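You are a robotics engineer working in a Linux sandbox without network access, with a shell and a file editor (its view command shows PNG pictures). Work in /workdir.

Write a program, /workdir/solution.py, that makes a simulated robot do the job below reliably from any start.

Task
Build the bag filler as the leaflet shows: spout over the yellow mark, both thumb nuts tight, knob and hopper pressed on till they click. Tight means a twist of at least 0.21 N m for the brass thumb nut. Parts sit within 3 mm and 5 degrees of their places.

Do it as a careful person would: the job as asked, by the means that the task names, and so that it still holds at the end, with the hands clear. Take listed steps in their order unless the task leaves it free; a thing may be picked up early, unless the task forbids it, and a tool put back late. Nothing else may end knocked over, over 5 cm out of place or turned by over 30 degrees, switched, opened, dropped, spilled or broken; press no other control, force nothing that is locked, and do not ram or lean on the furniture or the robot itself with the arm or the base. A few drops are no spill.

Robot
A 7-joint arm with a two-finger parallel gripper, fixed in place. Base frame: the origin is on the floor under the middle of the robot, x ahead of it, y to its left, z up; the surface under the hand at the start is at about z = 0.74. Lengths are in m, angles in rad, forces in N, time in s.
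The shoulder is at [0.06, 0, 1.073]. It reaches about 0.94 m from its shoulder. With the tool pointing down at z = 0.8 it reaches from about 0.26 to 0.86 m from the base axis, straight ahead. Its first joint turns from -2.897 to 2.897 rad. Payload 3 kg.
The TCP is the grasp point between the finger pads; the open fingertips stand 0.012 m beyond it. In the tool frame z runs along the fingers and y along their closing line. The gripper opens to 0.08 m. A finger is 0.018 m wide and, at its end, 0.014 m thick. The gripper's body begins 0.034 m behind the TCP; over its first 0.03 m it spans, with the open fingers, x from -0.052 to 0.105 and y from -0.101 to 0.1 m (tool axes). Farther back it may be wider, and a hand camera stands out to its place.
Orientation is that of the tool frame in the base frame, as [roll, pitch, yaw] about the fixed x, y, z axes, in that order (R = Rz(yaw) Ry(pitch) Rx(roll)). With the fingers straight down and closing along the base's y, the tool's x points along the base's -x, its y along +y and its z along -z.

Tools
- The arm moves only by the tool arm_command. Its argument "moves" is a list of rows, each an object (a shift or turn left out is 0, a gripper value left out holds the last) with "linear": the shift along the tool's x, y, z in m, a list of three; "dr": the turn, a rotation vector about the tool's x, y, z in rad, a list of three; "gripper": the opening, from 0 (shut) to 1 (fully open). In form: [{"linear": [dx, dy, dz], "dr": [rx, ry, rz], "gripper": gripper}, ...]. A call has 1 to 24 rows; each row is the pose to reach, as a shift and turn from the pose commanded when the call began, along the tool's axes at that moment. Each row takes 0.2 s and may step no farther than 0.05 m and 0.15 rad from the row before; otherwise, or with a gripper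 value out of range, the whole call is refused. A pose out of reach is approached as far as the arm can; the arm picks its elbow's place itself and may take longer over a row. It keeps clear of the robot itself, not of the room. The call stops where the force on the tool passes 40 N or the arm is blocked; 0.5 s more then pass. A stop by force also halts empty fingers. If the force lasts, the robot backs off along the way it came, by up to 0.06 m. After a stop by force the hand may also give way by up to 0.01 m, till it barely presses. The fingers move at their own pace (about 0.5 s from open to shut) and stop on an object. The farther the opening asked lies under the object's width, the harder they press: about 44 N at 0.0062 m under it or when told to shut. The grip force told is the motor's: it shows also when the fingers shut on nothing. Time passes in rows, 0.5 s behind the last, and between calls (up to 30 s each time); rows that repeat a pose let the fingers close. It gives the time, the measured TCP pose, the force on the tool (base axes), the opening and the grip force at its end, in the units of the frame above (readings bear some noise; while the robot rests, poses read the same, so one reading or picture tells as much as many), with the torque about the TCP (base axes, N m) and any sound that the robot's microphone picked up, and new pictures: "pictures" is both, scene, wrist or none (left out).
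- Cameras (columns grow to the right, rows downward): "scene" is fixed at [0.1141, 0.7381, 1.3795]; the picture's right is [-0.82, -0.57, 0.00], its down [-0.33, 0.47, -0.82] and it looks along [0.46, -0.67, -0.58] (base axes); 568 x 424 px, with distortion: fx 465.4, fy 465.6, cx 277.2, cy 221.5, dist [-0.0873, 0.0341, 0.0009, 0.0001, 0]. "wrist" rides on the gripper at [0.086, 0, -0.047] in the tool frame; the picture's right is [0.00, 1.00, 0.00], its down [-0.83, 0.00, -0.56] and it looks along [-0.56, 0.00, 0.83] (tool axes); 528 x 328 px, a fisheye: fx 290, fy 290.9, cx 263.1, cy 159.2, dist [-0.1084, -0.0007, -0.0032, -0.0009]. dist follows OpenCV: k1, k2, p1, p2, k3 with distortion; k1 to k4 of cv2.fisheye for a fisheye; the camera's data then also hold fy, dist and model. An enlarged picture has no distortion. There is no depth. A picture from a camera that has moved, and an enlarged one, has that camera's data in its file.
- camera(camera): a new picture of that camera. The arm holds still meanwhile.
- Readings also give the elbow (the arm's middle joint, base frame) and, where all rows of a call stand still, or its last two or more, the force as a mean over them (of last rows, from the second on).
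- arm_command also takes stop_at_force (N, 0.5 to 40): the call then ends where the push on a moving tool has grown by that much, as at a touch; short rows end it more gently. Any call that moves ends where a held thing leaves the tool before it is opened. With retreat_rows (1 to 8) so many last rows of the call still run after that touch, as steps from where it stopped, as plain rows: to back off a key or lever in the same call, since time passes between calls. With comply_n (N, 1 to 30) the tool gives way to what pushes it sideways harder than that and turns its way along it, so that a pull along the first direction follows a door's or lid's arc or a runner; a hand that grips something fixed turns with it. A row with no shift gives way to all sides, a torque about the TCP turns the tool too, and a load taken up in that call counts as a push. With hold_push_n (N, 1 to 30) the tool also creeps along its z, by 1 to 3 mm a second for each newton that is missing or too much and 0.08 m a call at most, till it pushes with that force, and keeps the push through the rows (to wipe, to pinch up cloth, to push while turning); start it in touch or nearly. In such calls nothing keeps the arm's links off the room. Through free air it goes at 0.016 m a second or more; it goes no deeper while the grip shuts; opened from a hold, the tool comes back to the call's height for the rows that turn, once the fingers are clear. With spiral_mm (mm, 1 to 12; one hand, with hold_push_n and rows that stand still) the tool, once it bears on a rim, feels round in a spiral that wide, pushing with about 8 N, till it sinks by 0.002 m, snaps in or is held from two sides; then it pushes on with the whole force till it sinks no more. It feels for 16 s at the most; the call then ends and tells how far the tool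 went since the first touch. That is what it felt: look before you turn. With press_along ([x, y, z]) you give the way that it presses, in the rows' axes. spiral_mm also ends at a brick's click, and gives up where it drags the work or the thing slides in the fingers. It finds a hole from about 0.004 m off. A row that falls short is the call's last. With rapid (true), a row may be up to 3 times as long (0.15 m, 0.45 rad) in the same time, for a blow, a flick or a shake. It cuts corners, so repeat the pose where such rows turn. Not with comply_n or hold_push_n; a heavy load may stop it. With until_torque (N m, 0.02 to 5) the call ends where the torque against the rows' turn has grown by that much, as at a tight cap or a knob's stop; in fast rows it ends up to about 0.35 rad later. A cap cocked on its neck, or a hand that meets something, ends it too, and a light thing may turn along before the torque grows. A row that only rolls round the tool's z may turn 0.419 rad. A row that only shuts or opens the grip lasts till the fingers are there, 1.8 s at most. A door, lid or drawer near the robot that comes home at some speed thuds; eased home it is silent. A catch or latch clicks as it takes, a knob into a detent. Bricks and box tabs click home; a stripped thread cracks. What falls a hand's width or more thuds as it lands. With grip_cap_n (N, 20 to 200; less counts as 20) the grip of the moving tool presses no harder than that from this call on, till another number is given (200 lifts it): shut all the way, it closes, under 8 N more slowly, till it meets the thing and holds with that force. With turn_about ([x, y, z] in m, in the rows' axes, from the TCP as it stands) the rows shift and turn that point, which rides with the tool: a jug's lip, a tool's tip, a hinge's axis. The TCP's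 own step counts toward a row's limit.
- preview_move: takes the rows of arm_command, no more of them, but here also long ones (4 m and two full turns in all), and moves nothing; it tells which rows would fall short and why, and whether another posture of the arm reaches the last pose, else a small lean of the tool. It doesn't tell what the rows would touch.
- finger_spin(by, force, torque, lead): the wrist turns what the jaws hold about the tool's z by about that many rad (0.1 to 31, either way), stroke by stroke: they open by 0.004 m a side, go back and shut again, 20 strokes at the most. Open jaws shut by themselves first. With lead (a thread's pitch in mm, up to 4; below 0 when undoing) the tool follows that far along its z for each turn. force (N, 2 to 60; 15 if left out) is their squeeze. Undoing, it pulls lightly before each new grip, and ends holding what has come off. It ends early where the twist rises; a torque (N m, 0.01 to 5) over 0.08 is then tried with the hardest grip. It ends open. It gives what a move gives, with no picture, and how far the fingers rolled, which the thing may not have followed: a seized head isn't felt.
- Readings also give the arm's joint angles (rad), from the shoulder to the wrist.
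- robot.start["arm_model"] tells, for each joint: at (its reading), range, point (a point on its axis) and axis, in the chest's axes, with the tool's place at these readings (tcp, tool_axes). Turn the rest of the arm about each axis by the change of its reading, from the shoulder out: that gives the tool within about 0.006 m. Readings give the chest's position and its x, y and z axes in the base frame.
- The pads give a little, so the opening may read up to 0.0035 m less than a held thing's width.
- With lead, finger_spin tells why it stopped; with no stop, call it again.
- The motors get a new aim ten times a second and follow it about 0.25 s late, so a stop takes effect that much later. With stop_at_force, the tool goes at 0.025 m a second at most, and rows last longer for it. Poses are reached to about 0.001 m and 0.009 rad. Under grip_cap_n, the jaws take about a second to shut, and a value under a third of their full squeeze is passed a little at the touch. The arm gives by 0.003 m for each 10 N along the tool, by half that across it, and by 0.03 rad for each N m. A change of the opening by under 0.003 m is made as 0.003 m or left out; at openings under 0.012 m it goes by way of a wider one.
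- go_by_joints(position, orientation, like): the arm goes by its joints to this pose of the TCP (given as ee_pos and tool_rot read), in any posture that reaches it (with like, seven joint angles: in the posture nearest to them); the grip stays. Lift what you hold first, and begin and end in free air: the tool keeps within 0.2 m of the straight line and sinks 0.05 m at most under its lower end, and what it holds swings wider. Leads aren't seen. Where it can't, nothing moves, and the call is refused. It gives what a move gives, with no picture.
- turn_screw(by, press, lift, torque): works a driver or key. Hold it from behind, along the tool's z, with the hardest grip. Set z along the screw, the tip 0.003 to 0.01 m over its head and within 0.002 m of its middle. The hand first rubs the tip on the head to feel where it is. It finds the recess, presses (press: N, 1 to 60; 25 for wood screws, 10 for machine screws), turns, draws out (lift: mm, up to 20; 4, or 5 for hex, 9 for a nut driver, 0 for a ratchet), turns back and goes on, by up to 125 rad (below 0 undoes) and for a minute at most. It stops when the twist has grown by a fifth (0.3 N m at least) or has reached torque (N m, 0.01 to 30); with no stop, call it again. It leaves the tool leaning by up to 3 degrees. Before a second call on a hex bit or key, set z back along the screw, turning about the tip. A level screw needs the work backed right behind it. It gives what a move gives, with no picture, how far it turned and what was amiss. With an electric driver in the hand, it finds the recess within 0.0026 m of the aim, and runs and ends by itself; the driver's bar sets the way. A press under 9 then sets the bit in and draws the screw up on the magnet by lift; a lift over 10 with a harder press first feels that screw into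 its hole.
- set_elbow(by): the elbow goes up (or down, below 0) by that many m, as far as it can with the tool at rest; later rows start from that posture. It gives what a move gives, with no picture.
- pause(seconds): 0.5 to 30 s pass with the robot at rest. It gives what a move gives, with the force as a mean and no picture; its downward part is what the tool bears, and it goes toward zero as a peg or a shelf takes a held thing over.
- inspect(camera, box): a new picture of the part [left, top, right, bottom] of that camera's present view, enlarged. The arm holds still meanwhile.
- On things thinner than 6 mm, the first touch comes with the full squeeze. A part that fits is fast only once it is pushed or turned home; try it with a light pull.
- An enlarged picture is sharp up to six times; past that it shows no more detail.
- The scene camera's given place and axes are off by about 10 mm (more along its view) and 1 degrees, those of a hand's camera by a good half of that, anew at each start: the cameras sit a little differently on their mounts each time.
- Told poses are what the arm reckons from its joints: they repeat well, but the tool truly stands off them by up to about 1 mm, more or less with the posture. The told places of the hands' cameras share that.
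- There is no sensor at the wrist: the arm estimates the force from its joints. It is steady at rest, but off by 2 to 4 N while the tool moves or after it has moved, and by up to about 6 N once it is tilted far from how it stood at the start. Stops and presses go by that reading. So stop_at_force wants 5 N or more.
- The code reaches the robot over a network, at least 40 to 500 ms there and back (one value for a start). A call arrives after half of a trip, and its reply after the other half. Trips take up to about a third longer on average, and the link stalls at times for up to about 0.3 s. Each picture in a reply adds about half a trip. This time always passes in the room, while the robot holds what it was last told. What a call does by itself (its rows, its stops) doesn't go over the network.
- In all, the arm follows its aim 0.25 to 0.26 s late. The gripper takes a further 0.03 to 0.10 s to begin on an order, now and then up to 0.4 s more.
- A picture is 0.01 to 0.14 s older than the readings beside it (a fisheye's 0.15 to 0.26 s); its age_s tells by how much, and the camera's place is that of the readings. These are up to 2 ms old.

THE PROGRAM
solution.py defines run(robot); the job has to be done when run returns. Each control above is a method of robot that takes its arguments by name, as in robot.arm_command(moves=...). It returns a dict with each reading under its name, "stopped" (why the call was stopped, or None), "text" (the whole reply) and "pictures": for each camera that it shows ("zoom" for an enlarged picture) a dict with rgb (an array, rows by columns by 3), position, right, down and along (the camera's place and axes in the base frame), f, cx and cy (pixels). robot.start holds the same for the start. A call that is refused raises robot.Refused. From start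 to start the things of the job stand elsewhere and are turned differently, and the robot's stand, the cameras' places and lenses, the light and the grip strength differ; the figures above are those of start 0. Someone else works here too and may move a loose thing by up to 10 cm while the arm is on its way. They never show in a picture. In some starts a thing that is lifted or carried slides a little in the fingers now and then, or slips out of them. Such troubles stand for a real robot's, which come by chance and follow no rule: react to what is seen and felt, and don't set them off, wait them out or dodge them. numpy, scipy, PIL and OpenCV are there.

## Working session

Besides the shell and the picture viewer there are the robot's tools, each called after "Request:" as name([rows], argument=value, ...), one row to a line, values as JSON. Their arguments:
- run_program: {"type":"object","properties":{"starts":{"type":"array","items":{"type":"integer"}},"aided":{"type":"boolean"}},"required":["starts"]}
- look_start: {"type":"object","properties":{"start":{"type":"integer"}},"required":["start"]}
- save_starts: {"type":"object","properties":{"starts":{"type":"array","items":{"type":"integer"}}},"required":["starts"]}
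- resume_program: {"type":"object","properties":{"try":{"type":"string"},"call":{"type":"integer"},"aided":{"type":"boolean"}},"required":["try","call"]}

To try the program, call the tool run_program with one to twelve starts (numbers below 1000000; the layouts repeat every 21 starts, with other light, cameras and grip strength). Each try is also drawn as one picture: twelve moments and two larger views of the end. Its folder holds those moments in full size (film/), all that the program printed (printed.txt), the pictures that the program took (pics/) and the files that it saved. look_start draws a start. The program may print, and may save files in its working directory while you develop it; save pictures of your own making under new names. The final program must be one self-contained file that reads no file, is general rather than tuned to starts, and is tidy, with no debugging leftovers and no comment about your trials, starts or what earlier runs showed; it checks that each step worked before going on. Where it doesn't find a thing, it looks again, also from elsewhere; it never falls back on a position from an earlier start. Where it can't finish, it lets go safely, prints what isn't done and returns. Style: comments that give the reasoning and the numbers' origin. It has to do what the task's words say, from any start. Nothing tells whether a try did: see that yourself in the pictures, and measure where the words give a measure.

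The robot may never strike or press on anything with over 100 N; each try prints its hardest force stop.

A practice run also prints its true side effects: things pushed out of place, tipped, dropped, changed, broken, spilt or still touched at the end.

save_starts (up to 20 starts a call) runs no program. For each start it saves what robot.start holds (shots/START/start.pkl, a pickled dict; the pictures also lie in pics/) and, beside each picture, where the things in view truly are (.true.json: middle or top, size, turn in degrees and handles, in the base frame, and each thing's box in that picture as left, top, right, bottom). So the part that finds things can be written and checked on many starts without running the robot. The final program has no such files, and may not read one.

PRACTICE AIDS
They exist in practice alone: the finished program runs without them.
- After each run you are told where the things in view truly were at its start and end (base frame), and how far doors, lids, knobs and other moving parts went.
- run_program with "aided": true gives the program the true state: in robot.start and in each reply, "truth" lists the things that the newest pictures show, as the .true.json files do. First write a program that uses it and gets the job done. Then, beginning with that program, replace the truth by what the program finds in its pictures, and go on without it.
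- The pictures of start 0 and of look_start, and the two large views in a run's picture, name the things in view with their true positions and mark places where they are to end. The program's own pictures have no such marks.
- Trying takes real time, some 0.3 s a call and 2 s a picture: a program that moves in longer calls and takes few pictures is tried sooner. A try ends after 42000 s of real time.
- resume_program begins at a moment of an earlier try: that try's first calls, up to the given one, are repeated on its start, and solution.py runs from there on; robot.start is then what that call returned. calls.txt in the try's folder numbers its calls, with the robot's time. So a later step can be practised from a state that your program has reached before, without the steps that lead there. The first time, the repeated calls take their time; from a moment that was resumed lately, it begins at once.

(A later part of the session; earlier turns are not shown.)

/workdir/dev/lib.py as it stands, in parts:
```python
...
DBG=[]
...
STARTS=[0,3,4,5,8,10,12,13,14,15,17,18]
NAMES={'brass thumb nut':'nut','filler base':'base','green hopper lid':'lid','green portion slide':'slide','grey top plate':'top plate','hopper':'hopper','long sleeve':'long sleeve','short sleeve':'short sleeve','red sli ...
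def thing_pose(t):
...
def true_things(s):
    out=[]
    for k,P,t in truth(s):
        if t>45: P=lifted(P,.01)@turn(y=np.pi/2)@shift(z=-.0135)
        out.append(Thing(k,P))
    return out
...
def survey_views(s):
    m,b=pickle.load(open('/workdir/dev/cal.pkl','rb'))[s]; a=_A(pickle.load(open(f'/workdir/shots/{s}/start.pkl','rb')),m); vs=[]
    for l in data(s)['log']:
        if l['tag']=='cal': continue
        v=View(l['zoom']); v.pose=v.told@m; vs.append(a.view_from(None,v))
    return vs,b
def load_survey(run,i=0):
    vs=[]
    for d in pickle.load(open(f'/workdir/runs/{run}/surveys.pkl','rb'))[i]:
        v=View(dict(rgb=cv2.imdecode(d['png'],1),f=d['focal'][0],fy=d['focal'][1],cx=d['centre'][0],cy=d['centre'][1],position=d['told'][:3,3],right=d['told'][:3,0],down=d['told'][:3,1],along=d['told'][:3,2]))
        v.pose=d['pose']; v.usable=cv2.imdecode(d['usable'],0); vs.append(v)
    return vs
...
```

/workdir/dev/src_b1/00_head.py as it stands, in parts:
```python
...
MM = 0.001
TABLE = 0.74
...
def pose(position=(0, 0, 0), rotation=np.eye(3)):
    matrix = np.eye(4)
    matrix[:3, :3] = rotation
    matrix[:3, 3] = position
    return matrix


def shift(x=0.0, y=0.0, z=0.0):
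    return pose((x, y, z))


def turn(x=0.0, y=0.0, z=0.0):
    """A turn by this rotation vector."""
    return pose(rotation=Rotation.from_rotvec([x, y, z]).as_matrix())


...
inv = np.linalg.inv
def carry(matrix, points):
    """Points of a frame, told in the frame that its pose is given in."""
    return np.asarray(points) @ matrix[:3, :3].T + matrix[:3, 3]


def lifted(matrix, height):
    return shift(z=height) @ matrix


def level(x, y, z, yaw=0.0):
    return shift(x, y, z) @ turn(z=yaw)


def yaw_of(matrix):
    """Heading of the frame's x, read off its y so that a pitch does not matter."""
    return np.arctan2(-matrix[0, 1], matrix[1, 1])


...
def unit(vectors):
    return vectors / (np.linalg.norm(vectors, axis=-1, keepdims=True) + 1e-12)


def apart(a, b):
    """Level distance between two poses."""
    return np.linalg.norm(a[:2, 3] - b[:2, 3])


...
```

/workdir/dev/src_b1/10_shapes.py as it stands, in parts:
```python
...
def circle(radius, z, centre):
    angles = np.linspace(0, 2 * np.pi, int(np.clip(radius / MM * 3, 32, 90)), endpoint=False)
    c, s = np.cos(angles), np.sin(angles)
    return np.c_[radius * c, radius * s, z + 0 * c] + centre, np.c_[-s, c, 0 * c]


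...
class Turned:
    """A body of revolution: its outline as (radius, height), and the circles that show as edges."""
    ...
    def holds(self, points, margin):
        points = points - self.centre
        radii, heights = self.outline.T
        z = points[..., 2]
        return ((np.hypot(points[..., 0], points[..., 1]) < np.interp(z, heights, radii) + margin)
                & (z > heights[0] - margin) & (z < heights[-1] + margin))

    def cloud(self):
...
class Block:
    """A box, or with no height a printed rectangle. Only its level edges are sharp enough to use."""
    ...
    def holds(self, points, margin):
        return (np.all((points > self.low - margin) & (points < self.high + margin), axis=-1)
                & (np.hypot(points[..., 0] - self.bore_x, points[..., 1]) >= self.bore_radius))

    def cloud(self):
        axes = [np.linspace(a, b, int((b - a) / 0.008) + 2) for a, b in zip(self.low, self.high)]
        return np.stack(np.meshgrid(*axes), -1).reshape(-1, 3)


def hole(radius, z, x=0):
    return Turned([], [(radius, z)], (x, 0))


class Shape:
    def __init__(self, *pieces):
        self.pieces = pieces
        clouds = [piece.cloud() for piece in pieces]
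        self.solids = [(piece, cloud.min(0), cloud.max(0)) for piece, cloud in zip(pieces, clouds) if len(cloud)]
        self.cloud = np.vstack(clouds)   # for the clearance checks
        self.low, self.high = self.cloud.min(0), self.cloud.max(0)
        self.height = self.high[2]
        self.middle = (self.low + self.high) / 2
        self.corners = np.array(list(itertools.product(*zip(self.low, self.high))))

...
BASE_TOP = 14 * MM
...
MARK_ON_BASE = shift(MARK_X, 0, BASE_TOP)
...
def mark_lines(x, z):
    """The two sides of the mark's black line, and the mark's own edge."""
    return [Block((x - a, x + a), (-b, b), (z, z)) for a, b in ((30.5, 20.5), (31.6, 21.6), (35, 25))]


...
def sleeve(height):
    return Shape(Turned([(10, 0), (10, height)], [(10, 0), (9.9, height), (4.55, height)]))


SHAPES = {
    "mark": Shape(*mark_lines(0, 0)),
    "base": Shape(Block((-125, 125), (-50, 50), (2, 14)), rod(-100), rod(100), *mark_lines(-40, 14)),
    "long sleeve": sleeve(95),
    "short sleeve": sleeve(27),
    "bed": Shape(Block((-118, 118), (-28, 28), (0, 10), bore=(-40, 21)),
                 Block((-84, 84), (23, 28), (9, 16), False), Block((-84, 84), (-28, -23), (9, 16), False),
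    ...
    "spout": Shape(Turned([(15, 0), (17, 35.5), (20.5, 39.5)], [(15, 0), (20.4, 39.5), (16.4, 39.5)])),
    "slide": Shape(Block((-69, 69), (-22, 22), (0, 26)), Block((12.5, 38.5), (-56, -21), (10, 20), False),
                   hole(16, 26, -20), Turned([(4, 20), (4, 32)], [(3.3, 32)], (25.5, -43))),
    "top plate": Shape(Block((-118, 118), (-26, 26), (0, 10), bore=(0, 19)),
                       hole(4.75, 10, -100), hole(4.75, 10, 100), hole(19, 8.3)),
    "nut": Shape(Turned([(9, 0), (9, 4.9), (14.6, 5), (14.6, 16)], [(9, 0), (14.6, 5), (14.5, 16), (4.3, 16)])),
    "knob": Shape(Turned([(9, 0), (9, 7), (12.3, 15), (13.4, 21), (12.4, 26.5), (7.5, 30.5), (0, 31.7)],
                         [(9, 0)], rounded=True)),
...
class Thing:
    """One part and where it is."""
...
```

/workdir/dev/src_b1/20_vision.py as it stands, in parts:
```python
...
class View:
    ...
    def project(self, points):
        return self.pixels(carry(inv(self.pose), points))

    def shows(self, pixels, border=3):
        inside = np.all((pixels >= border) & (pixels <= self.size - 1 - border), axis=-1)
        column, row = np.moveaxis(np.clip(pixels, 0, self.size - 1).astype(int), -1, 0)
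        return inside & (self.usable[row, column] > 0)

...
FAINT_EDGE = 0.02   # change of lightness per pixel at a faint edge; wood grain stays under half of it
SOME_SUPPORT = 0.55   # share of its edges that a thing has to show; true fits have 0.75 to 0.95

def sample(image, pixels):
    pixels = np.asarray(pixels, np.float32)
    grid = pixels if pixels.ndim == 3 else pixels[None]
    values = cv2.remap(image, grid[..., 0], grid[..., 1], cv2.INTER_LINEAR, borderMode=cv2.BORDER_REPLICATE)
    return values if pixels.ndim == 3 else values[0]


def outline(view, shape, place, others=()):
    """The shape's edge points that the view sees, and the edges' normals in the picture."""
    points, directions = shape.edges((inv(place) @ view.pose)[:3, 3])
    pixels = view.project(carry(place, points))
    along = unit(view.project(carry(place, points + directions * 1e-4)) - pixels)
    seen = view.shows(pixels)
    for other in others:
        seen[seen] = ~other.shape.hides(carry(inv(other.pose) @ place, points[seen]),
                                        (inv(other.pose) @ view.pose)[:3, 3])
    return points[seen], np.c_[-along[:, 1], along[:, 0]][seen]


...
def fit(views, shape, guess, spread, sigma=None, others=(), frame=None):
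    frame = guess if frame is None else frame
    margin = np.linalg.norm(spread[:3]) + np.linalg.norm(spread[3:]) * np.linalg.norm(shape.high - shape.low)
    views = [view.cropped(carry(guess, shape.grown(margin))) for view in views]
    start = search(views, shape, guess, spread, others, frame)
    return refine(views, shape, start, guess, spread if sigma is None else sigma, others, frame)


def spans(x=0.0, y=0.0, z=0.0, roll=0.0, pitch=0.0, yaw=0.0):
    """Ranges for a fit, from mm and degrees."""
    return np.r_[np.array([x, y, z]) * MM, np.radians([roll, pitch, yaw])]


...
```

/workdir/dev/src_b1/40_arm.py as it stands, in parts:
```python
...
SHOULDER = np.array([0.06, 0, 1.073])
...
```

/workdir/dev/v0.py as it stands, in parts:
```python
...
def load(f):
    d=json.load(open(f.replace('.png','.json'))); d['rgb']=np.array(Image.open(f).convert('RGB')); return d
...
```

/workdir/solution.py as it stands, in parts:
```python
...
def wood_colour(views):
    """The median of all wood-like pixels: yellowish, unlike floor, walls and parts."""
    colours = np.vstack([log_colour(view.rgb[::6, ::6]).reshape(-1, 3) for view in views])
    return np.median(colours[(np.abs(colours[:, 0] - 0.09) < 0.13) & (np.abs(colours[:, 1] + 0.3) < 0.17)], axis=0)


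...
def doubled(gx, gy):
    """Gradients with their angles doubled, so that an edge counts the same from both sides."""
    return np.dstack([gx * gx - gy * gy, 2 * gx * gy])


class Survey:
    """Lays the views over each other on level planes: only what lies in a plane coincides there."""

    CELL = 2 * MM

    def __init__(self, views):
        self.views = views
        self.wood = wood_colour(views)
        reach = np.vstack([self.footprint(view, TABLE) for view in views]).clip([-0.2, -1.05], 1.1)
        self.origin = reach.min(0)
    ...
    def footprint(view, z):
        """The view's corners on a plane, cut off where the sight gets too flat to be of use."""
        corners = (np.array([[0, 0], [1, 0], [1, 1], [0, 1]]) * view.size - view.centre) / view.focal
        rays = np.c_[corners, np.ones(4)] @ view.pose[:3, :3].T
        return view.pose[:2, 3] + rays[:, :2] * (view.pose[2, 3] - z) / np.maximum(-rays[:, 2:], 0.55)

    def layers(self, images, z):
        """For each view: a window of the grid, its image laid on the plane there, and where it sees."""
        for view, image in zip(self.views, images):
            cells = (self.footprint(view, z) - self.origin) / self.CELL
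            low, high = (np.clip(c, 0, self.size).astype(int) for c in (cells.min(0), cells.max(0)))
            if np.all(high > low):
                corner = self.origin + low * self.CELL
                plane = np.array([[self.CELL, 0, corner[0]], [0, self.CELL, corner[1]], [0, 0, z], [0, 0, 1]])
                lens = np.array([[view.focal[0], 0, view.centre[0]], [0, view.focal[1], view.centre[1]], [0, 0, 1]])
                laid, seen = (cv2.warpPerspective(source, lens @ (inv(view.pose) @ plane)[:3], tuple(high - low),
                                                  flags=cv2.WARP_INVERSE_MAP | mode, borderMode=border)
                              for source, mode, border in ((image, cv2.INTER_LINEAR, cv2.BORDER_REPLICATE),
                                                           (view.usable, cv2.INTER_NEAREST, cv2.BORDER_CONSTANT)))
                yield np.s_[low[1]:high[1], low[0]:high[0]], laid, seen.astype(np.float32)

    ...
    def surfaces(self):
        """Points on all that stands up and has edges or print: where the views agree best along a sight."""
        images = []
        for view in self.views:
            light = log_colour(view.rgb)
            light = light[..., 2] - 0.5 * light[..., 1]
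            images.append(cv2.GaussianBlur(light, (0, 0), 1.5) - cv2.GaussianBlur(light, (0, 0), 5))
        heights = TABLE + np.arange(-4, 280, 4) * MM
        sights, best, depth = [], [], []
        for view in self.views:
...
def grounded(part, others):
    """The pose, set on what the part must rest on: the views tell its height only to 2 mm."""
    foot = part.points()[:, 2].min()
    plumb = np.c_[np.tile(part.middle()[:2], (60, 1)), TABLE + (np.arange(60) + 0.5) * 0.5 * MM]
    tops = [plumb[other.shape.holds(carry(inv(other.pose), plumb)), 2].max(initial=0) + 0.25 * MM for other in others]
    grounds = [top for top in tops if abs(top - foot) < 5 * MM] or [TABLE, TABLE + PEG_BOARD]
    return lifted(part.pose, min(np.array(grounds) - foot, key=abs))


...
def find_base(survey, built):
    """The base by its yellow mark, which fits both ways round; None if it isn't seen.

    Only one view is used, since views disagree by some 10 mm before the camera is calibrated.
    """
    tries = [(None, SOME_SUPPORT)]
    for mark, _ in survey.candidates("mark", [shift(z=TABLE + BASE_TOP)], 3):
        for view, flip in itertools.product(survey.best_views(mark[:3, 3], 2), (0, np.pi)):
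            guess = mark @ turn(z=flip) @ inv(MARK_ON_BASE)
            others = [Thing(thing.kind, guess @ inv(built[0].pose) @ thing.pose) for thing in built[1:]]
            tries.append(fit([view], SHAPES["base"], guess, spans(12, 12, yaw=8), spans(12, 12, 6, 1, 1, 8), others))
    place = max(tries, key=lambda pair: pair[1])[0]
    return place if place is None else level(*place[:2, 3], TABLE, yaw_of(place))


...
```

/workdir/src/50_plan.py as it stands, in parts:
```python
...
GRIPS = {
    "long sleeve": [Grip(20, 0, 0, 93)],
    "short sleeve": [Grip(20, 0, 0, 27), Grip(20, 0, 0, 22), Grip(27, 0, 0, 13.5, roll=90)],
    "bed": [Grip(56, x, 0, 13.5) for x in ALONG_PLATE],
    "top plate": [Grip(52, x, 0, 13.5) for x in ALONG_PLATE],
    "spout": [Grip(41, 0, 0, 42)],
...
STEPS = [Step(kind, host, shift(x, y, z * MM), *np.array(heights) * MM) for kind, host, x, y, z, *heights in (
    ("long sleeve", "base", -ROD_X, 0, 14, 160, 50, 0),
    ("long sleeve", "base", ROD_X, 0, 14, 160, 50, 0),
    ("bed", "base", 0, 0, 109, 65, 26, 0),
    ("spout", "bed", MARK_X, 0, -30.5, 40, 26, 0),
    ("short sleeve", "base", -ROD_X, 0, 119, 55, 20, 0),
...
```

```bash
cd /workdir && python3 - <<'E'
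import re
def sub(f,a,b,n=1):
    s=open(f).read(); assert s.count(a)>=1,(f,a); open(f,'w').write(s.replace(a,b) if n==0 else s.replace(a,b,n))
f='src/00_head.py'
sub(f,'''def yaw_of(matrix):''','''def backed_off(tool, height):
    """The tool drawn back along its own axis till it has risen by this much."""
    return tool @ shift(z=height / tool[2, 2])


def yaw_of(matrix):''')
f='src/10_shapes.py'
sub(f,'''        clouds = [piece.cloud() for piece in pieces]
        self.solids = [(piece, cloud.min(0), cloud.max(0)) for piece, cloud in zip(pieces, clouds) if len(cloud)]
        self.cloud = np.vstack(clouds)   # for the clearance checks
''','''        self.clouds = {piece: cloud for piece in pieces if len(cloud := piece.cloud())}
        self.solids = [(piece, cloud.min(0), cloud.max(0)) for piece, cloud in self.clouds.items()]
        self.cloud = np.vstack(list(self.clouds.values()))   # for the clearance checks
''')
sub(f,"[(10, 0), (9.9, height), (4.55, height)]","[(10, 0), (4.55, 0), (9.9, height), (4.55, height)]")
sub(f,'''    "mark": Shape(*mark_lines(0, 0)),
''','''    "leaflet": Shape(Block((-210, 210), (0, 297), (0, 0))),
    "mark": Shape(*mark_lines(0, 0)),
''')
sub(f,"bore=(-40, 21))","bore=(-40, 19.5))")
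sub(f,'''Block((12.5, 38.5), (-56, -21), (10, 20), False),
                   hole(16, 26, -20), Turned([(4, 20), (4, 32)], [(3.3, 32)], (25.5, -43))),''','''Block((12, 39), (-56, -21), (10, 20), False),
                   hole(16, 26, -20), Turned([(4, 20), (4, 31), (3, 32)], [(4, 31), (3, 32)], (25.5, -43))),''')
sub(f,'''    "nut": Shape(Turned([(9, 0), (9, 4.9), (14.6, 5), (14.6, 16)], [(9, 0), (14.6, 5), (14.5, 16), (4.3, 16)])),''',
'''    "nut": Shape(Turned([(9, 0), (9, 4.9), (14.6, 5), (14.6, 16)],
                        [(4.3, 0), (9, 0), (14.6, 5), (14.5, 16), (4.3, 16)])),''')
s=open(f).read()
s+='''
    def foot(self):
        return self.points()[:, 2].min()

    def lean(self):
        """Degrees off upright; a sleeve is the same at both ends."""
        cosine = abs(self.pose[2, 2]) if "sleeve" in self.kind else self.pose[2, 2]
        return np.degrees(np.arccos(np.clip(cosine, -1, 1)))

    def hides(self, points, view):
        return self.shape.hides(carry(inv(self.pose), points), (inv(self.pose) @ view.pose)[:3, 3])
'''
open(f,'w').write(s)
f='src/20_vision.py'
sub(f,'''        seen[seen] = ~other.shape.hides(carry(inv(other.pose) @ place, points[seen]),
                                        (inv(other.pose) @ view.pose)[:3, 3])
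''','''        seen[seen] = ~other.hides(carry(place, points[seen]), view)
''')
sub(f,"SOME_SUPPORT = 0.55   # share of its edges that a thing has to show; true fits have 0.75 to 0.95",
"SOME_SUPPORT = 0.55   # share of its edges that a thing has to show: true fits have over 0.7, chance ones 0.4\nCLEARLY_MORE = 0.12   # support by which a less likely pose has to beat the expected one")
E
cat > src/30_survey.py <<'E'

# ---------------------------------------------------------------------------------------------
# The survey: finding things in a set of pictures from above
# ---------------------------------------------------------------------------------------------

# Colours as logarithms of red/green, blue/green and green, less those of the table's wood, which
# takes out the light's tint and strength; then how far each may stray.
GREY, GREEN = ((-0.1, 0.2, 0.15), (0.1, 0.09, 0.35)), ((-0.8, -0.13, -0.1), (0.25, 0.2, 0.5))
YELLOW = ((0.1, -0.85, 0), (0.15, 0.3, 0.6))

# A part's colour; the height (mm) of its most telling level cut and the bore in that cut; and how
# far (degrees) its axis leans in each way that it comes to rest, as follows from its outline.
# Parts are sought in this order, the large ones first.
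Look = namedtuple("Look", "colour spread cut bore leans", defaults=[0, 0, (0,)])
LOOKS = {
    "table": Look((0, 0, 0), (0.08, 0.1, 0.4)),
    "leaflet": Look((-0.09, 0.19, 0.2), (0.08, 0.09, 0.45)),
    "mark": Look(*YELLOW),
    "bed": Look((-0.09, 0.19, 0.5), (0.1, 0.1, 0.25), 9.5),
    "top plate": Look((-0.15, 0.28, -0.45), (0.1, 0.11, 0.25), 9.5),
    "slide": Look(*GREEN, 19),
    "hopper": Look((-0.07, 0.16, 0.1), (0.1, 0.08, 0.3), 77.5, 0, (0, 63, 180)),
    "lid": Look(*GREEN, 9.5),
    "spout": Look(*GREY, 39.4, 16, (0, 82, 180)),
    "nut": Look(*YELLOW, 15.5, 4, (0, 90, 180)),
    "knob": Look((0.95, 0.1, -0.8), (0.3, 0.25, 0.5), 21, 0, (0, 78)),
    "long sleeve": Look(*GREY, 94.5, 4.5, (0, 90)),
    "short sleeve": Look((-0.1, 0.2, -1.0), (0.2, 0.22, 0.35), 26.5, 0, (0, 90)),
}
PLATES = ("bed", "top plate", "slide")
LEDGES = {"base": BASE_TOP, "bed": 10 * MM, "slide": 26 * MM, "top plate": 10 * MM}   # where parts can land
PEG_BOARD = 8 * MM
FARTHEST = 0.92   # from the shoulder's axis; nothing beyond it could be picked up


def log_colour(rgb):
    red, green, blue = np.moveaxis(np.log(rgb + np.float32(4)), -1, 0)
    return np.stack([red - green, blue - green, green], -1)


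def wood_colour(views):
    """The median of all wood-like pixels: yellowish, unlike floor, walls and parts."""
    colours = np.vstack([log_colour(view.rgb[::6, ::6]).reshape(-1, 3) for view in views])
    return np.median(colours[(np.abs(colours[:, 0] - 0.09) < 0.13) & (np.abs(colours[:, 1] + 0.3) < 0.17)], axis=0)


def doubled(gx, gy):
    """Gradients with their angles doubled, so that an edge counts the same from both sides."""
    return np.dstack([gx * gx - gy * gy, 2 * gx * gy])


def rest(kind, lean, ground):
    """The part's pose on a ground of this height, leaning by so many degrees, its middle over the origin."""
    shape = SHAPES[kind]
    place = turn(y=np.radians(lean)) @ shift(*-shape.middle)
    return lifted(place, ground - carry(place, shape.cloud)[:, 2].min())


class Survey:
    """Lays the views over each other on level planes: only what lies in a plane coincides there."""

    CELL = 2 * MM

    def __init__(self, views):
        self.views = views
        self.wood = wood_colour(views)
        reach = np.vstack([self.footprint(view, TABLE) for view in views]).clip([-0.2, -1.05], 1.1)
        self.origin = reach.min(0)
        self.size = (np.ptp(reach, axis=0) / self.CELL).astype(int)
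        self.places = self.origin + np.dstack(np.meshgrid(*map(np.arange, self.size))) * self.CELL
        # Bare table has nothing but wood within 30 mm; parts are sought within the outline of it.
        wood = cv2.blur(self.evidence("table", TABLE)[0], (5, 5)) > 0.4
        self.bare = self.places[ndimage.distance_transform_edt(np.pad(wood, 1))[1:-1, 1:-1] * self.CELL > 30 * MM][::5]
        self.on_table = self.within(self.bare, 70 * MM) & (np.linalg.norm(self.places - SHOULDER[:2], axis=-1) < FARTHEST)

    def within(self, points, margin):
        """The cells within the outline of these points and a margin round it."""
        hull = cv2.convexHull(np.int32((points[:, :2] - self.origin) / self.CELL))
        outside = cv2.fillConvexPoly(np.ones(self.size[::-1], np.uint8), hull, 0)
        return ndimage.distance_transform_edt(outside) * self.CELL <= margin

    @staticmethod
    def footprint(view, z):
        """The view's corners on a plane, cut off where the sight gets too flat to be of use."""
        corners = (np.array([[0, 0], [1, 0], [1, 1], [0, 1]]) * view.size - view.centre) / view.focal
        rays = np.c_[corners, np.ones(4)] @ view.pose[:3, :3].T
        return view.pose[:2, 3] + rays[:, :2] * (view.pose[2, 3] - z) / np.maximum(-rays[:, 2:], 0.55)

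    def layers(self, images, z, known=()):
        """For each view: a window of the grid, its image laid on the plane there, and where it sees.

        Known things that reach up to the plane hide it, or could be taken for what is sought.
        """
        pieces = [carry(thing.pose, cloud) for thing in known for cloud in thing.shape.clouds.values()]
        pieces = [piece for piece in pieces if piece[:, 2].max() > z - 3 * MM]
        for view, image in zip(self.views, images):
            cells = (self.footprint(view, z) - self.origin) / self.CELL
            low, high = (np.clip(c, 0, self.size).astype(int) for c in (cells.min(0), cells.max(0)))
            if np.any(high <= low):
                continue
            usable = view.usable.copy()
            for piece in pieces:
                if view.shows(view.project(piece)).any():
                    cv2.fillConvexPoly(usable, view.hull(carry(inv(view.pose), piece)), 0)
            corner = self.origin + low * self.CELL
            plane = np.array([[self.CELL, 0, corner[0]], [0, self.CELL, corner[1]], [0, 0, z], [0, 0, 1]])
            lens = np.array([[view.focal[0], 0, view.centre[0]], [0, view.focal[1], view.centre[1]], [0, 0, 1]])
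            laid, seen = (cv2.warpPerspective(source, lens @ (inv(view.pose) @ plane)[:3], tuple(high - low),
                                              flags=cv2.WARP_INVERSE_MAP | mode, borderMode=border)
                          for source, mode, border in ((image, cv2.INTER_LINEAR, cv2.BORDER_REPLICATE),
                                                       (usable, cv2.INTER_NEAREST, cv2.BORDER_CONSTANT)))
            yield np.s_[low[1]:high[1], low[0]:high[0]], laid, seen.astype(np.float32)

    def evidence(self, kind, z, known=()):
        """On a plane: the mean likeness (0 to 1) to a thing's colour, and the mean direction of edges."""
        look = LOOKS[kind]
        images = (cv2.GaussianBlur(log_colour(view.rgb), (0, 0), 1) for view in self.views)
        total = np.zeros((*self.size[::-1], 4), np.float32)
        for window, laid, seen in self.layers(images, z, known):
            off = (laid - np.float32(self.wood + look.colour)) / np.float32(look.spread)
            edges = sum(doubled(*(cv2.Sobel(laid[..., k], cv2.CV_32F, *axis) / 8 for axis in ((1, 0), (0, 1))))
                        for k in (1, 2))
            edges /= np.hypot(edges[..., :1], edges[..., 1:]) + 0.03 ** 2
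            total[window] += np.dstack([np.exp(-0.5 * (off ** 2).sum(-1)), edges, np.ones_like(seen)]) * seen[..., None]
        return np.moveaxis(total[..., :3] / (total[..., 3:] + 0.2), -1, 0)

    def kernel_points(self, radius, z):
        steps = np.arange(-int(radius / self.CELL), int(radius / self.CELL) + 1) * self.CELL
        return np.stack(np.meshgrid(steps, steps, z), -1)[:, :, 0]

    def peaks(self, trials, count, spacing):
        """The best poses and their scores, from pairs of a pose and a map of its score in each cell."""
        best, which = np.full(self.size[::-1], -1, np.float32), np.zeros(self.size[::-1], int)
        poses = []
        for place, scores in trials:
            which[scores > best] = len(poses)
            best = np.maximum(best, scores)
            poses.append(place)
        for _ in range(count):
            row, column = np.unravel_index(np.argmax(best), best.shape)
            yield shift(*self.places[row, column]) @ poses[which[row, column]], float(best[row, column])
            cv2.circle(best, (int(column), int(row)), int(spacing / self.CELL), -1, -1)

    def candidates(self, kind, rests, count, area, known=()):
        """The likeliest poses in the area of a part that rests in one of these ways, with their scores."""
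        shape, look = SHAPES[kind], LOOKS[kind]

        def trials(resting):
            on_end = abs(resting[2, 2]) > 0.9
            is_round = kind not in (*PLATES, "mark")
            z = carry(resting, [0, 0, look.cut * MM] if on_end else shape.middle)[2]
            colour, *edges = self.evidence(kind, z, known)
            points = self.kernel_points(np.linalg.norm(shape.high - shape.low) / 2 + 16 * MM, z)
            for yaw in [0] if is_round and on_end else np.radians(np.arange(0, 360, 15 if is_round else 6)):
                place = turn(z=yaw) @ resting
                local = carry(inv(place), points)
                inside = shape.holds(local, 0.2 * MM)
                grown = ndimage.distance_transform_edt(~inside)
                around = (grown > 1.2) & (grown < 4)
                inside &= np.hypot(local[..., 0], local[..., 1]) >= look.bore * MM * on_end
                score = cv2.filter2D(colour, -1, inside / inside.sum() - 0.6 * around / around.sum())
                if is_round:
                    rim = doubled(*np.gradient(ndimage.gaussian_filter(inside * 1.0, 0.7))[::-1])
                    rim /= np.hypot(rim[..., 0], rim[..., 1]).sum()
                    score = 0.6 * (score + sum(cv2.filter2D(edges[k], -1, rim[..., k]) for k in (0, 1)))
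                yield place, np.where(area, score, -1)

        return self.peaks(itertools.chain(*map(trials, rests)), count, 0.8 * (shape.high - shape.low)[1])

    def best_views(self, point, count, others=()):
        """The views with a free sight of the point that look down on it most steeply."""
        views = [view for view in self.views if view.shows(view.project(point), 12)
                 and not any(other.hides(point[None], view)[0] for other in others)]
        return sorted(views, key=lambda view: unit(point - view.pose[:3, 3])[2])[:count]

    def leaflets(self):
        """Finds the leaflets, A3 boards that lean back by 30 degrees, by their feet: wood before, paper behind.

        No part is sought there afterwards, for the drawings look much like parts.
        """
        paper = self.evidence("leaflet", TABLE)[0] - self.evidence("table", TABLE)[0]

        def trial(yaw):
            x, y, _ = np.moveaxis(carry(turn(z=-yaw), self.kernel_points(0.25, 0)), -1, 0)
            behind = (abs(x) < 0.21) & (y > 0) & (y < 0.12)
            before = (abs(x) < 0.24) & (abs(y) < 0.03) & ~behind
            score = cv2.filter2D(paper, -1, behind / behind.sum() - before / before.sum(), borderType=cv2.BORDER_CONSTANT)
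            faces_robot = (self.places - SHOULDER[:2]) @ [-np.sin(yaw), np.cos(yaw)] > 0.4
            return level(0, 0, TABLE + 4 * MM, yaw), np.where(faces_robot, score, -1)

        boards = []
        for foot, _ in self.peaks(map(trial, np.radians(np.arange(0, 360, 3))), 6, 0.24):
            place, support = fit(self.best_views(carry(foot, [0, 0.015, 0.026]), 4), SHAPES["leaflet"], foot @ turn(x=np.pi / 3),
                                 spans(25, 20, 0, 1, 0, 4), spans(25, 20, 2, 1, 0, 4), frame=foot)
            if support > 0.85:   # the table's own edge comes to 0.75
                boards.append(Thing("leaflet", place))
                self.on_table &= ~self.within(boards[-1].points(), 0)
        return boards

    def surfaces(self):
        """Points on all that stands up and has edges or print: where the views agree best along a sight."""
        images = []
        for view in self.views:
            light = log_colour(view.rgb)
            light = light[..., 2] - 0.5 * light[..., 1]
            images.append(cv2.GaussianBlur(light, (0, 0), 1.5) - cv2.GaussianBlur(light, (0, 0), 5))
        sights, best, depth = [], [], []
        for view in self.views:
            pixels = np.dstack(np.meshgrid(*(np.arange(2, n, 4) for n in view.size)))
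            rays = np.dstack([(pixels - view.centre) / view.focal, np.ones(pixels.shape[:2])]) @ view.pose[:3, :3].T
            sights.append(rays / np.minimum(rays[..., 2:], -0.01))
            best.append(np.where(view.shows(pixels), 0.0, np.inf))
            depth.append(np.zeros(pixels.shape[:2]))
        for z in TABLE + np.arange(-4, 200, 4) * MM:
            sums, squares, count = np.zeros((3, *self.size[::-1]), np.float32)
            for window, laid, seen in self.layers(images, z):
                sums[window] += laid * seen
                squares[window] += laid * laid * seen
                count[window] += seen
            # The mean correlation of all pairs of views; the 0.006 is about the pictures' grain.
            shared, whole = (cv2.blur(a, (5, 5)) for a in (sums * sums - squares, (count - 1) * (squares + count * 0.006 ** 2)))
            agreement = shared / (whole + 1e-9) * (1 - 0.5 / np.maximum(count, 1))
            # Wood grain along the camera's way agrees at any height, so the table gets a head start.
            agreement += 0.25 * (abs(z - TABLE) < 5 * MM) * (agreement > 0.4)
            for view, sight, top, found in zip(self.views, sights, best, depth):
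                cells = (view.pose[:2, 3] + sight[..., :2] * (z - view.pose[2, 3]) - self.origin) / self.CELL
                value = sample(agreement, cells)
                found[value > top] = z
                np.maximum(top, value, out=top)
        clouds = [(view.pose[:3, 3] + sight * (found - view.pose[2, 3])[..., None])[(top > 0.6) & (found > 0)]
                  for view, sight, top, found in zip(self.views, sights, best, depth)]
        points = np.vstack(clouds)
        witnesses = sum(np.isfinite(cKDTree(cloud).query(points, distance_upper_bound=4 * MM)[0]) for cloud in clouds if len(cloud))
        points = points[(witnesses >= 3) & (points[:, 2] > TABLE + 6 * MM)]
        return points[np.unique(np.rint(points / (5 * MM)), axis=0, return_index=True)[1]]

    def clutter(self, known):
        """The points of surfaces that are on nothing known and are no lone strays."""
        points = self.surfaces()
        points = points[cKDTree(np.vstack([thing.points() for thing in known])).query(points)[0] > 15 * MM]
        return points[cKDTree(points).query(points, 6)[0][:, -1] < 10 * MM]


def grounded(part, others):
    """The pose, set on what the part must rest on: the views tell its height only to 2 mm."""
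    foot = part.foot()
    plumb = np.c_[np.tile(part.middle()[:2], (40, 1)), foot + np.arange(-20, 20) * 0.25 * MM]
    filled = np.any([other.shape.holds(carry(inv(other.pose), plumb)) for other in others] + [plumb[:, 2] < 0], axis=0)
    grounds = list(plumb[1:][filled[:-1] & ~filled[1:], 2]) or [TABLE, TABLE + PEG_BOARD]
    change = min(np.array(grounds) - foot, key=abs)
    return lifted(part.pose, change if change > -6 * MM else 0)


def overlaps(thing, others):
    core = 0.7 * thing.points() + 0.3 * thing.middle()
    return any(other.shape.holds(carry(inv(other.pose), core)).mean() > 0.2 for other in others)


def find_base(survey, built):
    """The base by its yellow mark, which fits both ways round; None if it isn't seen.

    Only one view is used, since views disagree by some 10 mm before the camera is calibrated.
    """
    tries = [(None, SOME_SUPPORT)]
    for mark, _ in survey.candidates("mark", [shift(z=TABLE + BASE_TOP)], 3, survey.on_table):
        for view, flip in itertools.product(survey.best_views(mark[:3, 3], 2), (0, np.pi)):
            guess = mark @ turn(z=flip) @ inv(MARK_ON_BASE)
            others = [Thing(thing.kind, guess @ inv(built[0].pose) @ thing.pose) for thing in built[1:]]
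            tries.append(fit([view], SHAPES["base"], guess, spans(12, 12, yaw=8), spans(12, 12, 6, 1, 1, 8), others))
    place = max(tries, key=lambda pair: pair[1])[0]
    return place if place is None else level(*place[:2, 3], TABLE, yaw_of(place))


def fit_part(survey, part, known, tilt=0):
    """Fits a part at about its pose to the best views of it, and returns the support."""
    others = [thing for thing in known if apart(thing.pose, part.pose) < 0.25]
    top = np.r_[part.middle()[:2], part.points()[:, 2].max()]
    turns = 6 if part.kind in PLATES else 15 if abs(part.pose[2, 2]) < 0.9 else 0
    reach = 12 if part.kind == "hopper" and part.lean() > 45 else 6   # no level cut of it stands out
    part.pose, support = fit(survey.best_views(top, 4, others), part.shape, part.pose,
                             spans(reach, reach, 7, tilt, tilt, turns), others=others, frame=shift(*part.middle()))
    part.pose = grounded(part, others)
    return support


def find_parts(survey, kind, count, known, built, penalty):
    """Up to so many parts of a kind, sought first as they are laid out, then as they may have fallen.

    Colour score and edge support add up to 1.3 or more for true parts, mostly less for others.
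    """
    leans, low = LOOKS[kind].leans, (TABLE, TABLE + 10 * MM)   # the latter on a plate or the peg board
    stages = [([0], low[:1] if kind in PLATES else low, survey.on_table),
              ([0], low[1:], survey.on_table) if kind in PLATES else (leans[1:], low, survey.on_table)]
    stages += [(leans, [thing.pose[2, 3] + LEDGES[thing.kind]], survey.within(thing.points(), 10 * MM))
               for thing in built if thing.kind in LEDGES]
    found, parts = [], []
    for stage, (leans, grounds, area) in enumerate(stages):
        for lean in leans:
            rests = [rest(kind, lean, ground) for ground in grounds]
            for place, score in survey.candidates(kind, rests, count + (8 if stage == 1 else 4), area, known):
                # These show so little of which end is which that only the edges can tell.
                for flip in (0, np.pi) if kind == "bed" or (45 < lean < 135 and "sleeve" not in kind) else (0,):
                    middle = shift(*carry(place, SHAPES[kind].middle))
                    part = Thing(kind, middle @ turn(z=flip) @ inv(middle) @ place)
                    support = fit_part(survey, part, known)
                    DBG.append((kind, stage, lean, part, score, support))  # DEV
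                    if support > 0.4 and score > 0.1:
                        found.append((score - penalty(part), support, part))
        parts, ranks = [], []
        for score, support, part in sorted(found, key=lambda entry: -entry[0] - entry[1])[:3 * count + 3]:
            if len(parts) < count and not overlaps(part, known + parts):
                # It may lie with one end on something.
                tilted = Thing(kind, part.pose)
                if support < 0.8 and (rival := fit_part(survey, tilted, known, 12)) > support + CLEARLY_MORE:
                    part, support = tilted, rival
                if support > SOME_SUPPORT and score + support > 0.8:
                    parts.append(part)
                    ranks.append(score + support)
        if len(parts) == count and min(ranks) > 1.3:
            break
    RANKS.update(zip(parts, ranks))  # DEV
    return parts
E
cat > dev/t_surv2.py <<'E'
exec(open("/workdir/dev/lib.py").read())
RANKS={}
def whole(vs,base,built=None,kinds=None,penalty=lambda p:0):
    S=Survey(vs); built=built or [Thing('base',base)]; boards=S.leaflets(); loose=[]
    for kind in filter(GRIPS.get,LOOKS):
        n=sum(st.kind==kind for st in STEPS[len(built)-1:])
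        if n and (not kinds or kind in kinds): loose+=find_parts(S,kind,n,loose+built,built,penalty)
    return S,boards,loose
def compare(loose,T):
    o=[]
    for t in T:
        if t.kind=='base': continue
        c=[(np.linalg.norm((p.middle()-t.middle())),k) for k,p in enumerate(loose) if p.kind==t.kind]
        if not c: o.append('MISS-'+t.kind[:3]); continue
        d,k=min(c); p=loose[k]
        if d>.0035 or RANKS[p]<1.3 or abs(p.lean()-t.lean())>2: o.append(f"{t.kind[:3]} d{d*1e3:.0f} r{RANKS[p]:.2f} l{p.lean():.0f}")
    return o
if __name__=='__main__':
  for a in sys.argv[1:]:
    t0=time.time(); s=int(a)
    if s>20:
        run=f'014_start{s}'; vs=load_survey(run,0); st=pickle.load(open(f'/workdir/runs/{run}/states.pkl','rb')); base=st[min(st)]['built'][0][1]
    else: vs,base=survey_views(s)
    S,boards,loose=whole(vs,base); t1=time.time(); cl=S.clutter(loose+boards+[Thing('base',base)])
    print(s,len(boards),len(cl),compare(loose,true_things(s%21)),round(t1-t0),round(time.time()-t1),flush=True)
    pickle.dump(dict(things=[('base',base)]+[(t.kind,t.pose) for t in loose],clutter=np.vstack([cl]+[b.points() for b in boards]),bare=S.bare),open(f'/workdir/dev/w{s}.pkl','wb'))
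E
export OMP_NUM_THREADS=1 OPENBLAS_NUM_THREADS=1; (timeout 560 python3 dev/t_surv2.py 22 23 24 25 26 27 > dev/a.txt 2>&1 &  timeout 560 python3 dev/t_surv2.py 35 37 28 31 33 39 > dev/b.txt 2>&1; wait); cat dev/a.txt dev/b.txt
```

```text
22 2 167 [] 37 5
23 2 116 [] 34 4
24 1 92 [] 36 4
25 2 292 [] 39 5
26 2 324 ['sho d4 r1.35 l90'] 46 5
27 2 197 [] 39 5
35 1 122 [] 34 4
37 1 184 ['lon d11 r1.45 l0'] 31 4
28 2 165 [] 34 4
31 2 319 ['sho d4 r1.34 l90'] 46 5
33 2 176 ['sho d4 r1.54 l0', 'top d4 r1.66 l0', 'nut d4 r1.75 l0'] 35 3
39 2 252 ['lon d2 r1.28 l0'] 56 4
```

```bash
cd /workdir && export OMP_NUM_THREADS=1 OPENBLAS_NUM_THREADS=1; cat > dev/t_x.py <<'E'
exec(open("/workdir/dev/t_surv2.py").read().split("if __name__")[0])
for run,i,kind in(('014_start25',1,'short sleeve'),('014_start25',2,'short sleeve'),('014_start33',1,'long sleeve'),('014_start33',2,'long sleeve')):
    st=pickle.load(open(f'/workdir/runs/{run}/states.pkl','rb')); s=st[max(st)]; built=[Thing(*t) for t in s['built']]; loose=[Thing(*t) for t in s['loose'] if t[0]!=kind]
    vs=load_survey(run,i); S=Survey(vs); S.leaflets(); n=sum(x.kind==kind for x in STEPS[len(built)-1:]); DBG.clear(); t0=time.time()
    P=find_parts(S,kind,n,loose+built,built,lambda p:0)
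    print(run,i,n,[(np.round(p.middle()*1e3),round(p.lean()),round(RANKS[p],2)) for p in P],round(time.time()-t0))
    for k,stg,lean,p,sc,su in sorted(DBG,key=lambda d:-d[4]-d[5])[:5]: print('   ',stg,lean,np.round(p.middle()*1e3),round(sc,2),round(su,2))
E
(timeout 560 python3 dev/t_surv2.py 0 3 4 5 8 10 12 > dev/a.txt 2>&1 &  (python3 dev/t_x.py; timeout 400 python3 dev/t_surv2.py 13 14 15 17 18) > dev/b.txt 2>&1; wait); cat dev/a.txt dev/b.txt
```

```text
0 3 294 ['sho d0 r1.27 l0'] 53 6
3 1 294 [] 40 4
4 2 291 [] 36 4
5 3 356 ['sho d4 r1.20 l90'] 40 5
8 1 298 [] 37 4
10 2 466 ['sho d4 r1.31 l90'] 44 4
12 2 402 ['lon d181 r1.53 l0'] 47 3
014_start25 1 2 [(array([665., 200., 754.]), 0, 1.57), (array([648., 235., 754.]), 0, 1.55)] 2
    0 0 [665. 200. 754.] 0.65 0.92
    0 0 [648. 235. 754.] 0.62 0.93
    0 0 [ 861. -425.  762.] 0.61 0.66
    0 0 [ 198. -208.  754.] 0.44 0.45
    0 0 [ 541. -682.  754.] 0.44 0.37
014_start25 2 2 [(array([665., 200., 754.]), 0, 1.48), (array([648., 235., 754.]), 0, 1.35)] 2
    0 0 [665. 200. 754.] 0.58 0.9
    0 0 [648. 235. 754.] 0.58 0.77
    0 0 [ 540. -685.  754.] 0.42 0.44
    0 0 [ 229. -162.  762.] 0.42 0.44
    0 0 [ 616. -716.  754.] 0.41 0.3
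014_start33 1 1 [(array([598., 317., 764.]), 90, 1.41)] 10
    1 90 [598. 317. 764.] 0.62 0.79
    1 90 [616. 379. 750.] 0.64 0.72
    1 90 [825. 302. 750.] 0.52 0.63
    1 90 [537. 379. 750.] 0.61 0.5
    1 90 [818. 326. 768.] 0.51 0.47
014_start33 2 1 [(array([598., 317., 764.]), 90, 1.45)] 11
    1 90 [598. 317. 764.] 0.63 0.82
    1 90 [598. 317. 764.] 0.54 0.82
    1 90 [575. 188. 750.] 0.54 0.71
    1 90 [613. 378. 750.] 0.61 0.55
    1 90 [826. 303. 750.] 0.5 0.62
13 1 388 [] 32 5
14 1 194 [] 30 3
15 1 619 [] 24 3
17 2 325 [] 34 5
18 2 488 ['lon d1 r1.25 l0'] 52 5
```

```bash
cd /workdir && cat > dev/t_x.py <<'E'
exec(open("/workdir/dev/t_surv2.py").read().split("if __name__")[0])
_fit=fit; SUP=[]
def fit(v,*a,**k):
    r=_fit(v,*a,**k); SUP.append((np.round(r[0][:2,3]*1e3),round(np.degrees(yaw_of(r[0]))),round(r[1],2),len(v),sum(len(outline(x,a[0],r[0])[0]) for x in v))); return r
for s in(0,5,12):
    vs,base=survey_views(s); S=Survey(vs); SUP.clear(); b=S.leaflets(); print(s,*SUP)
w=pickle.load(open('/workdir/dev/w12.pkl','rb')); print([np.round(Thing(*t).middle()*1e3) for t in w['things'] if t[0]=='long sleeve'],[np.round(t.middle()*1e3) for t in true_things(12) if t.kind=='long sleeve'])
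E
python3 dev/t_x.py
```

```text
0 (array([729., 547.]), 0, 0.87, 2, 93) (array([805., 161.]), -90, 0.95, 4, 204) (array([498., 549.]), 0, 0.68, 4, 242) (array([ 822., -564.]), -90, 1.0, 1, 20) (array([525., 228.]), -94, 0.41, 4, 354) (array([ 741., -361.]), -179, 0.39, 3, 204)
5 (array([733., 596.]), 0, 0.92, 2, 75) (array([803., 200.]), -90, 0.96, 4, 193) (array([ 823., -522.]), -90, 0.9, 2, 81) (array([474., 598.]), 0, 0.73, 4, 231) (array([482., 276.]), -77, 0.32, 4, 343) (array([1003., -292.]), -171, 0.0, 0, 0)
12 (array([669., 692.]), 0, 0.79, 1, 53) (array([816., 357.]), -90, 0.94, 4, 163) (array([ 821., -421.]), -90, 0.94, 4, 151) (array([526., 219.]), -90, 0.55, 4, 286) (array([823., 142.]), -87, 0.49, 4, 203) (array([ 818., -166.]), -89, 0.65, 4, 192)
[array([759., 278., 796.])] [array([777., 458., 796.]), array([760., 279., 796.])]
```

```bash
cd /workdir && python3 - <<'E'
def sub(f,a,b,n=1):
    s=open(f).read(); assert s.count(a)>=1,(f,a); open(f,'w').write(s.replace(a,b) if n==0 else s.replace(a,b,n))
f='src/30_survey.py'
sub(f,'''self.evidence("table", TABLE)[0]

        def trial''','''self.evidence("table", TABLE)[0]
        inland = self.within(self.bare, 10 * MM)   # the table's own edge looks much like such a foot

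        def trial''')
sub(f,"np.where(faces_robot, score, -1)","np.where(faces_robot & inland, score, -1)")
sub(f,"            if support > 0.85:   # the table's own edge comes to 0.75\n","            if support > 0.85:\n")
sub(f,"np.radians(np.arange(0, 360, 3))), 6, 0.24)","np.radians(np.arange(0, 360, 3))), 5, 0.24)")
E
cat > dev/t_x.py <<'E'
exec(open("/workdir/dev/t_surv2.py").read().split("if __name__")[0])
_fit=fit; SUP=[]
def fit(v,*a,**k):
    r=_fit(v,*a,**k); SUP.append(f"{np.degrees(yaw_of(r[0])):.0f}:{r[1]:.2f}"); return r
for s in sys.argv[1:]:
    s=int(s); vs=survey_views(s)[0] if s<21 else load_survey(f'014_start{s}',0); S=Survey(vs); SUP.clear(); b=S.leaflets(); print(s,*SUP,flush=True)
E
export OMP_NUM_THREADS=1; (python3 dev/t_x.py 0 3 4 5 8 10 12 13 14 15 17 18 > dev/a.txt & python3 dev/t_x.py 22 23 24 25 26 27 28 31 33 35 37 39 > dev/b.txt; wait); paste dev/a.txt dev/b.txt
```

```text
0 -90:0.95 0:0.87 -90:1.00 -94:0.41 0:0.67	22 -90:0.96 -90:0.99 -82:0.34 -0:0.77 -120:0.32
3 -135:0.95 -41:0.49 -135:0.00 136:0.42 141:0.00	23 -45:1.00 45:0.65 -45:0.58 -45:1.00 45:0.72
4 -90:0.96 -1:0.79 -90:0.99 -87:0.31 -0:0.72	24 -135:0.97 -135:0.60 -46:0.56 -105:0.28 -50:0.28
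5 -90:0.96 -0:0.92 -90:0.90 -77:0.32 -0:0.69	25 -91:0.96 -85:0.36 -0:0.65 -90:0.96 -0:0.74
8 -91:0.96 -0:0.82 -93:0.49 -90:0.00 -83:0.42	26 -90:0.98 -0:0.67 -90:0.97 -81:0.33 0:0.74
10 -89:0.97 -0:0.80 -90:0.95 -84:0.36 0:0.66	27 -90:0.97 -90:1.00 0:0.81 -84:0.31 0:0.69
12 -90:0.94 -0:0.79 -90:0.94 -90:0.55 -87:0.49	28 -90:0.97 -90:1.00 -0:0.71 -0:0.61 -73:0.29
13 45:0.75 -42:0.96 45:0.72 -135:0.40 -54:0.47	31 -89:0.98 0:0.63 -90:0.96 -84:0.41 0:0.70
14 45:0.80 -46:0.94 -43:0.49 45:0.66 -33:0.68	33 -90:0.98 -90:0.99 -0:0.65 -90:0.47 -90:0.73
15 -45:0.91 45:0.82 -47:0.69 -50:0.45 45:0.69	35 -46:0.97 45:0.73 -44:0.46 45:0.74 -135:0.52
17 -87:0.96 -0:0.82 -90:0.74 -87:0.66 -179:0.49	37 -45:0.96 45:0.73 -45:0.70 45:0.69 -45:0.41
18 -90:0.94 -0:0.86 -94:0.44 -90:0.96 -93:0.67	39 -90:0.95 -0:0.70 -90:0.99 -94:0.56 -89:0.56
```

```bash
cd /workdir && python3 - <<'E'
def sub(f,a,b,n=1):
    s=open(f).read(); assert s.count(a)>=1,(f,a); open(f,'w').write(s.replace(a,b) if n==0 else s.replace(a,b,n))
f='src/30_survey.py'
sub(f,'''        inland = self.within(self.bare, 10 * MM)   # the table's own edge looks much like such a foot
''','')
sub(f,"np.where(faces_robot & inland, score, -1)","np.where(faces_robot, score, -1)")
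sub(f,"            if support > 0.85:\n","""            # The table's own edge looks much like such a foot, but lies 30 mm outside the bare part.
            if support > 0.85 and np.any(self.within(self.bare, 0) & self.within(place[None, :3, 3], 15 * MM)):
""")
sub(f,"np.radians(np.arange(0, 360, 3))), 5, 0.24)","np.radians(np.arange(0, 360, 3))), 6, 0.24)")
E
sed -i 's/print(s,\*SUP,flush=True)/print(s,[round(np.degrees(yaw_of(x.pose))) for x in b],flush=True)/' dev/t_x.py
export OMP_NUM_THREADS=1; (python3 dev/t_x.py 0 3 4 5 8 10 12 13 14 15 17 18 > dev/a.txt & python3 dev/t_x.py 22 23 24 25 26 27 28 31 33 35 37 39 > dev/b.txt; wait); paste dev/a.txt dev/b.txt
```

```text
0 [-90, -90]	22 [-90, -90]
3 [-135]	23 [-45]
4 [-90, -90]	24 [-135]
5 [-90, -90]	25 [-91, -90]
8 [-91]	26 [-90, -90]
10 [-89, -90]	27 [-90, -90]
12 [-90, -90]	28 [-90, -90]
13 [-42]	31 [-89, -90]
14 [-46]	33 [-90, -90]
15 [-45]	35 [-46]
17 [-87]	37 [-45]
18 [-90, -90]	39 [-90, -90]
```

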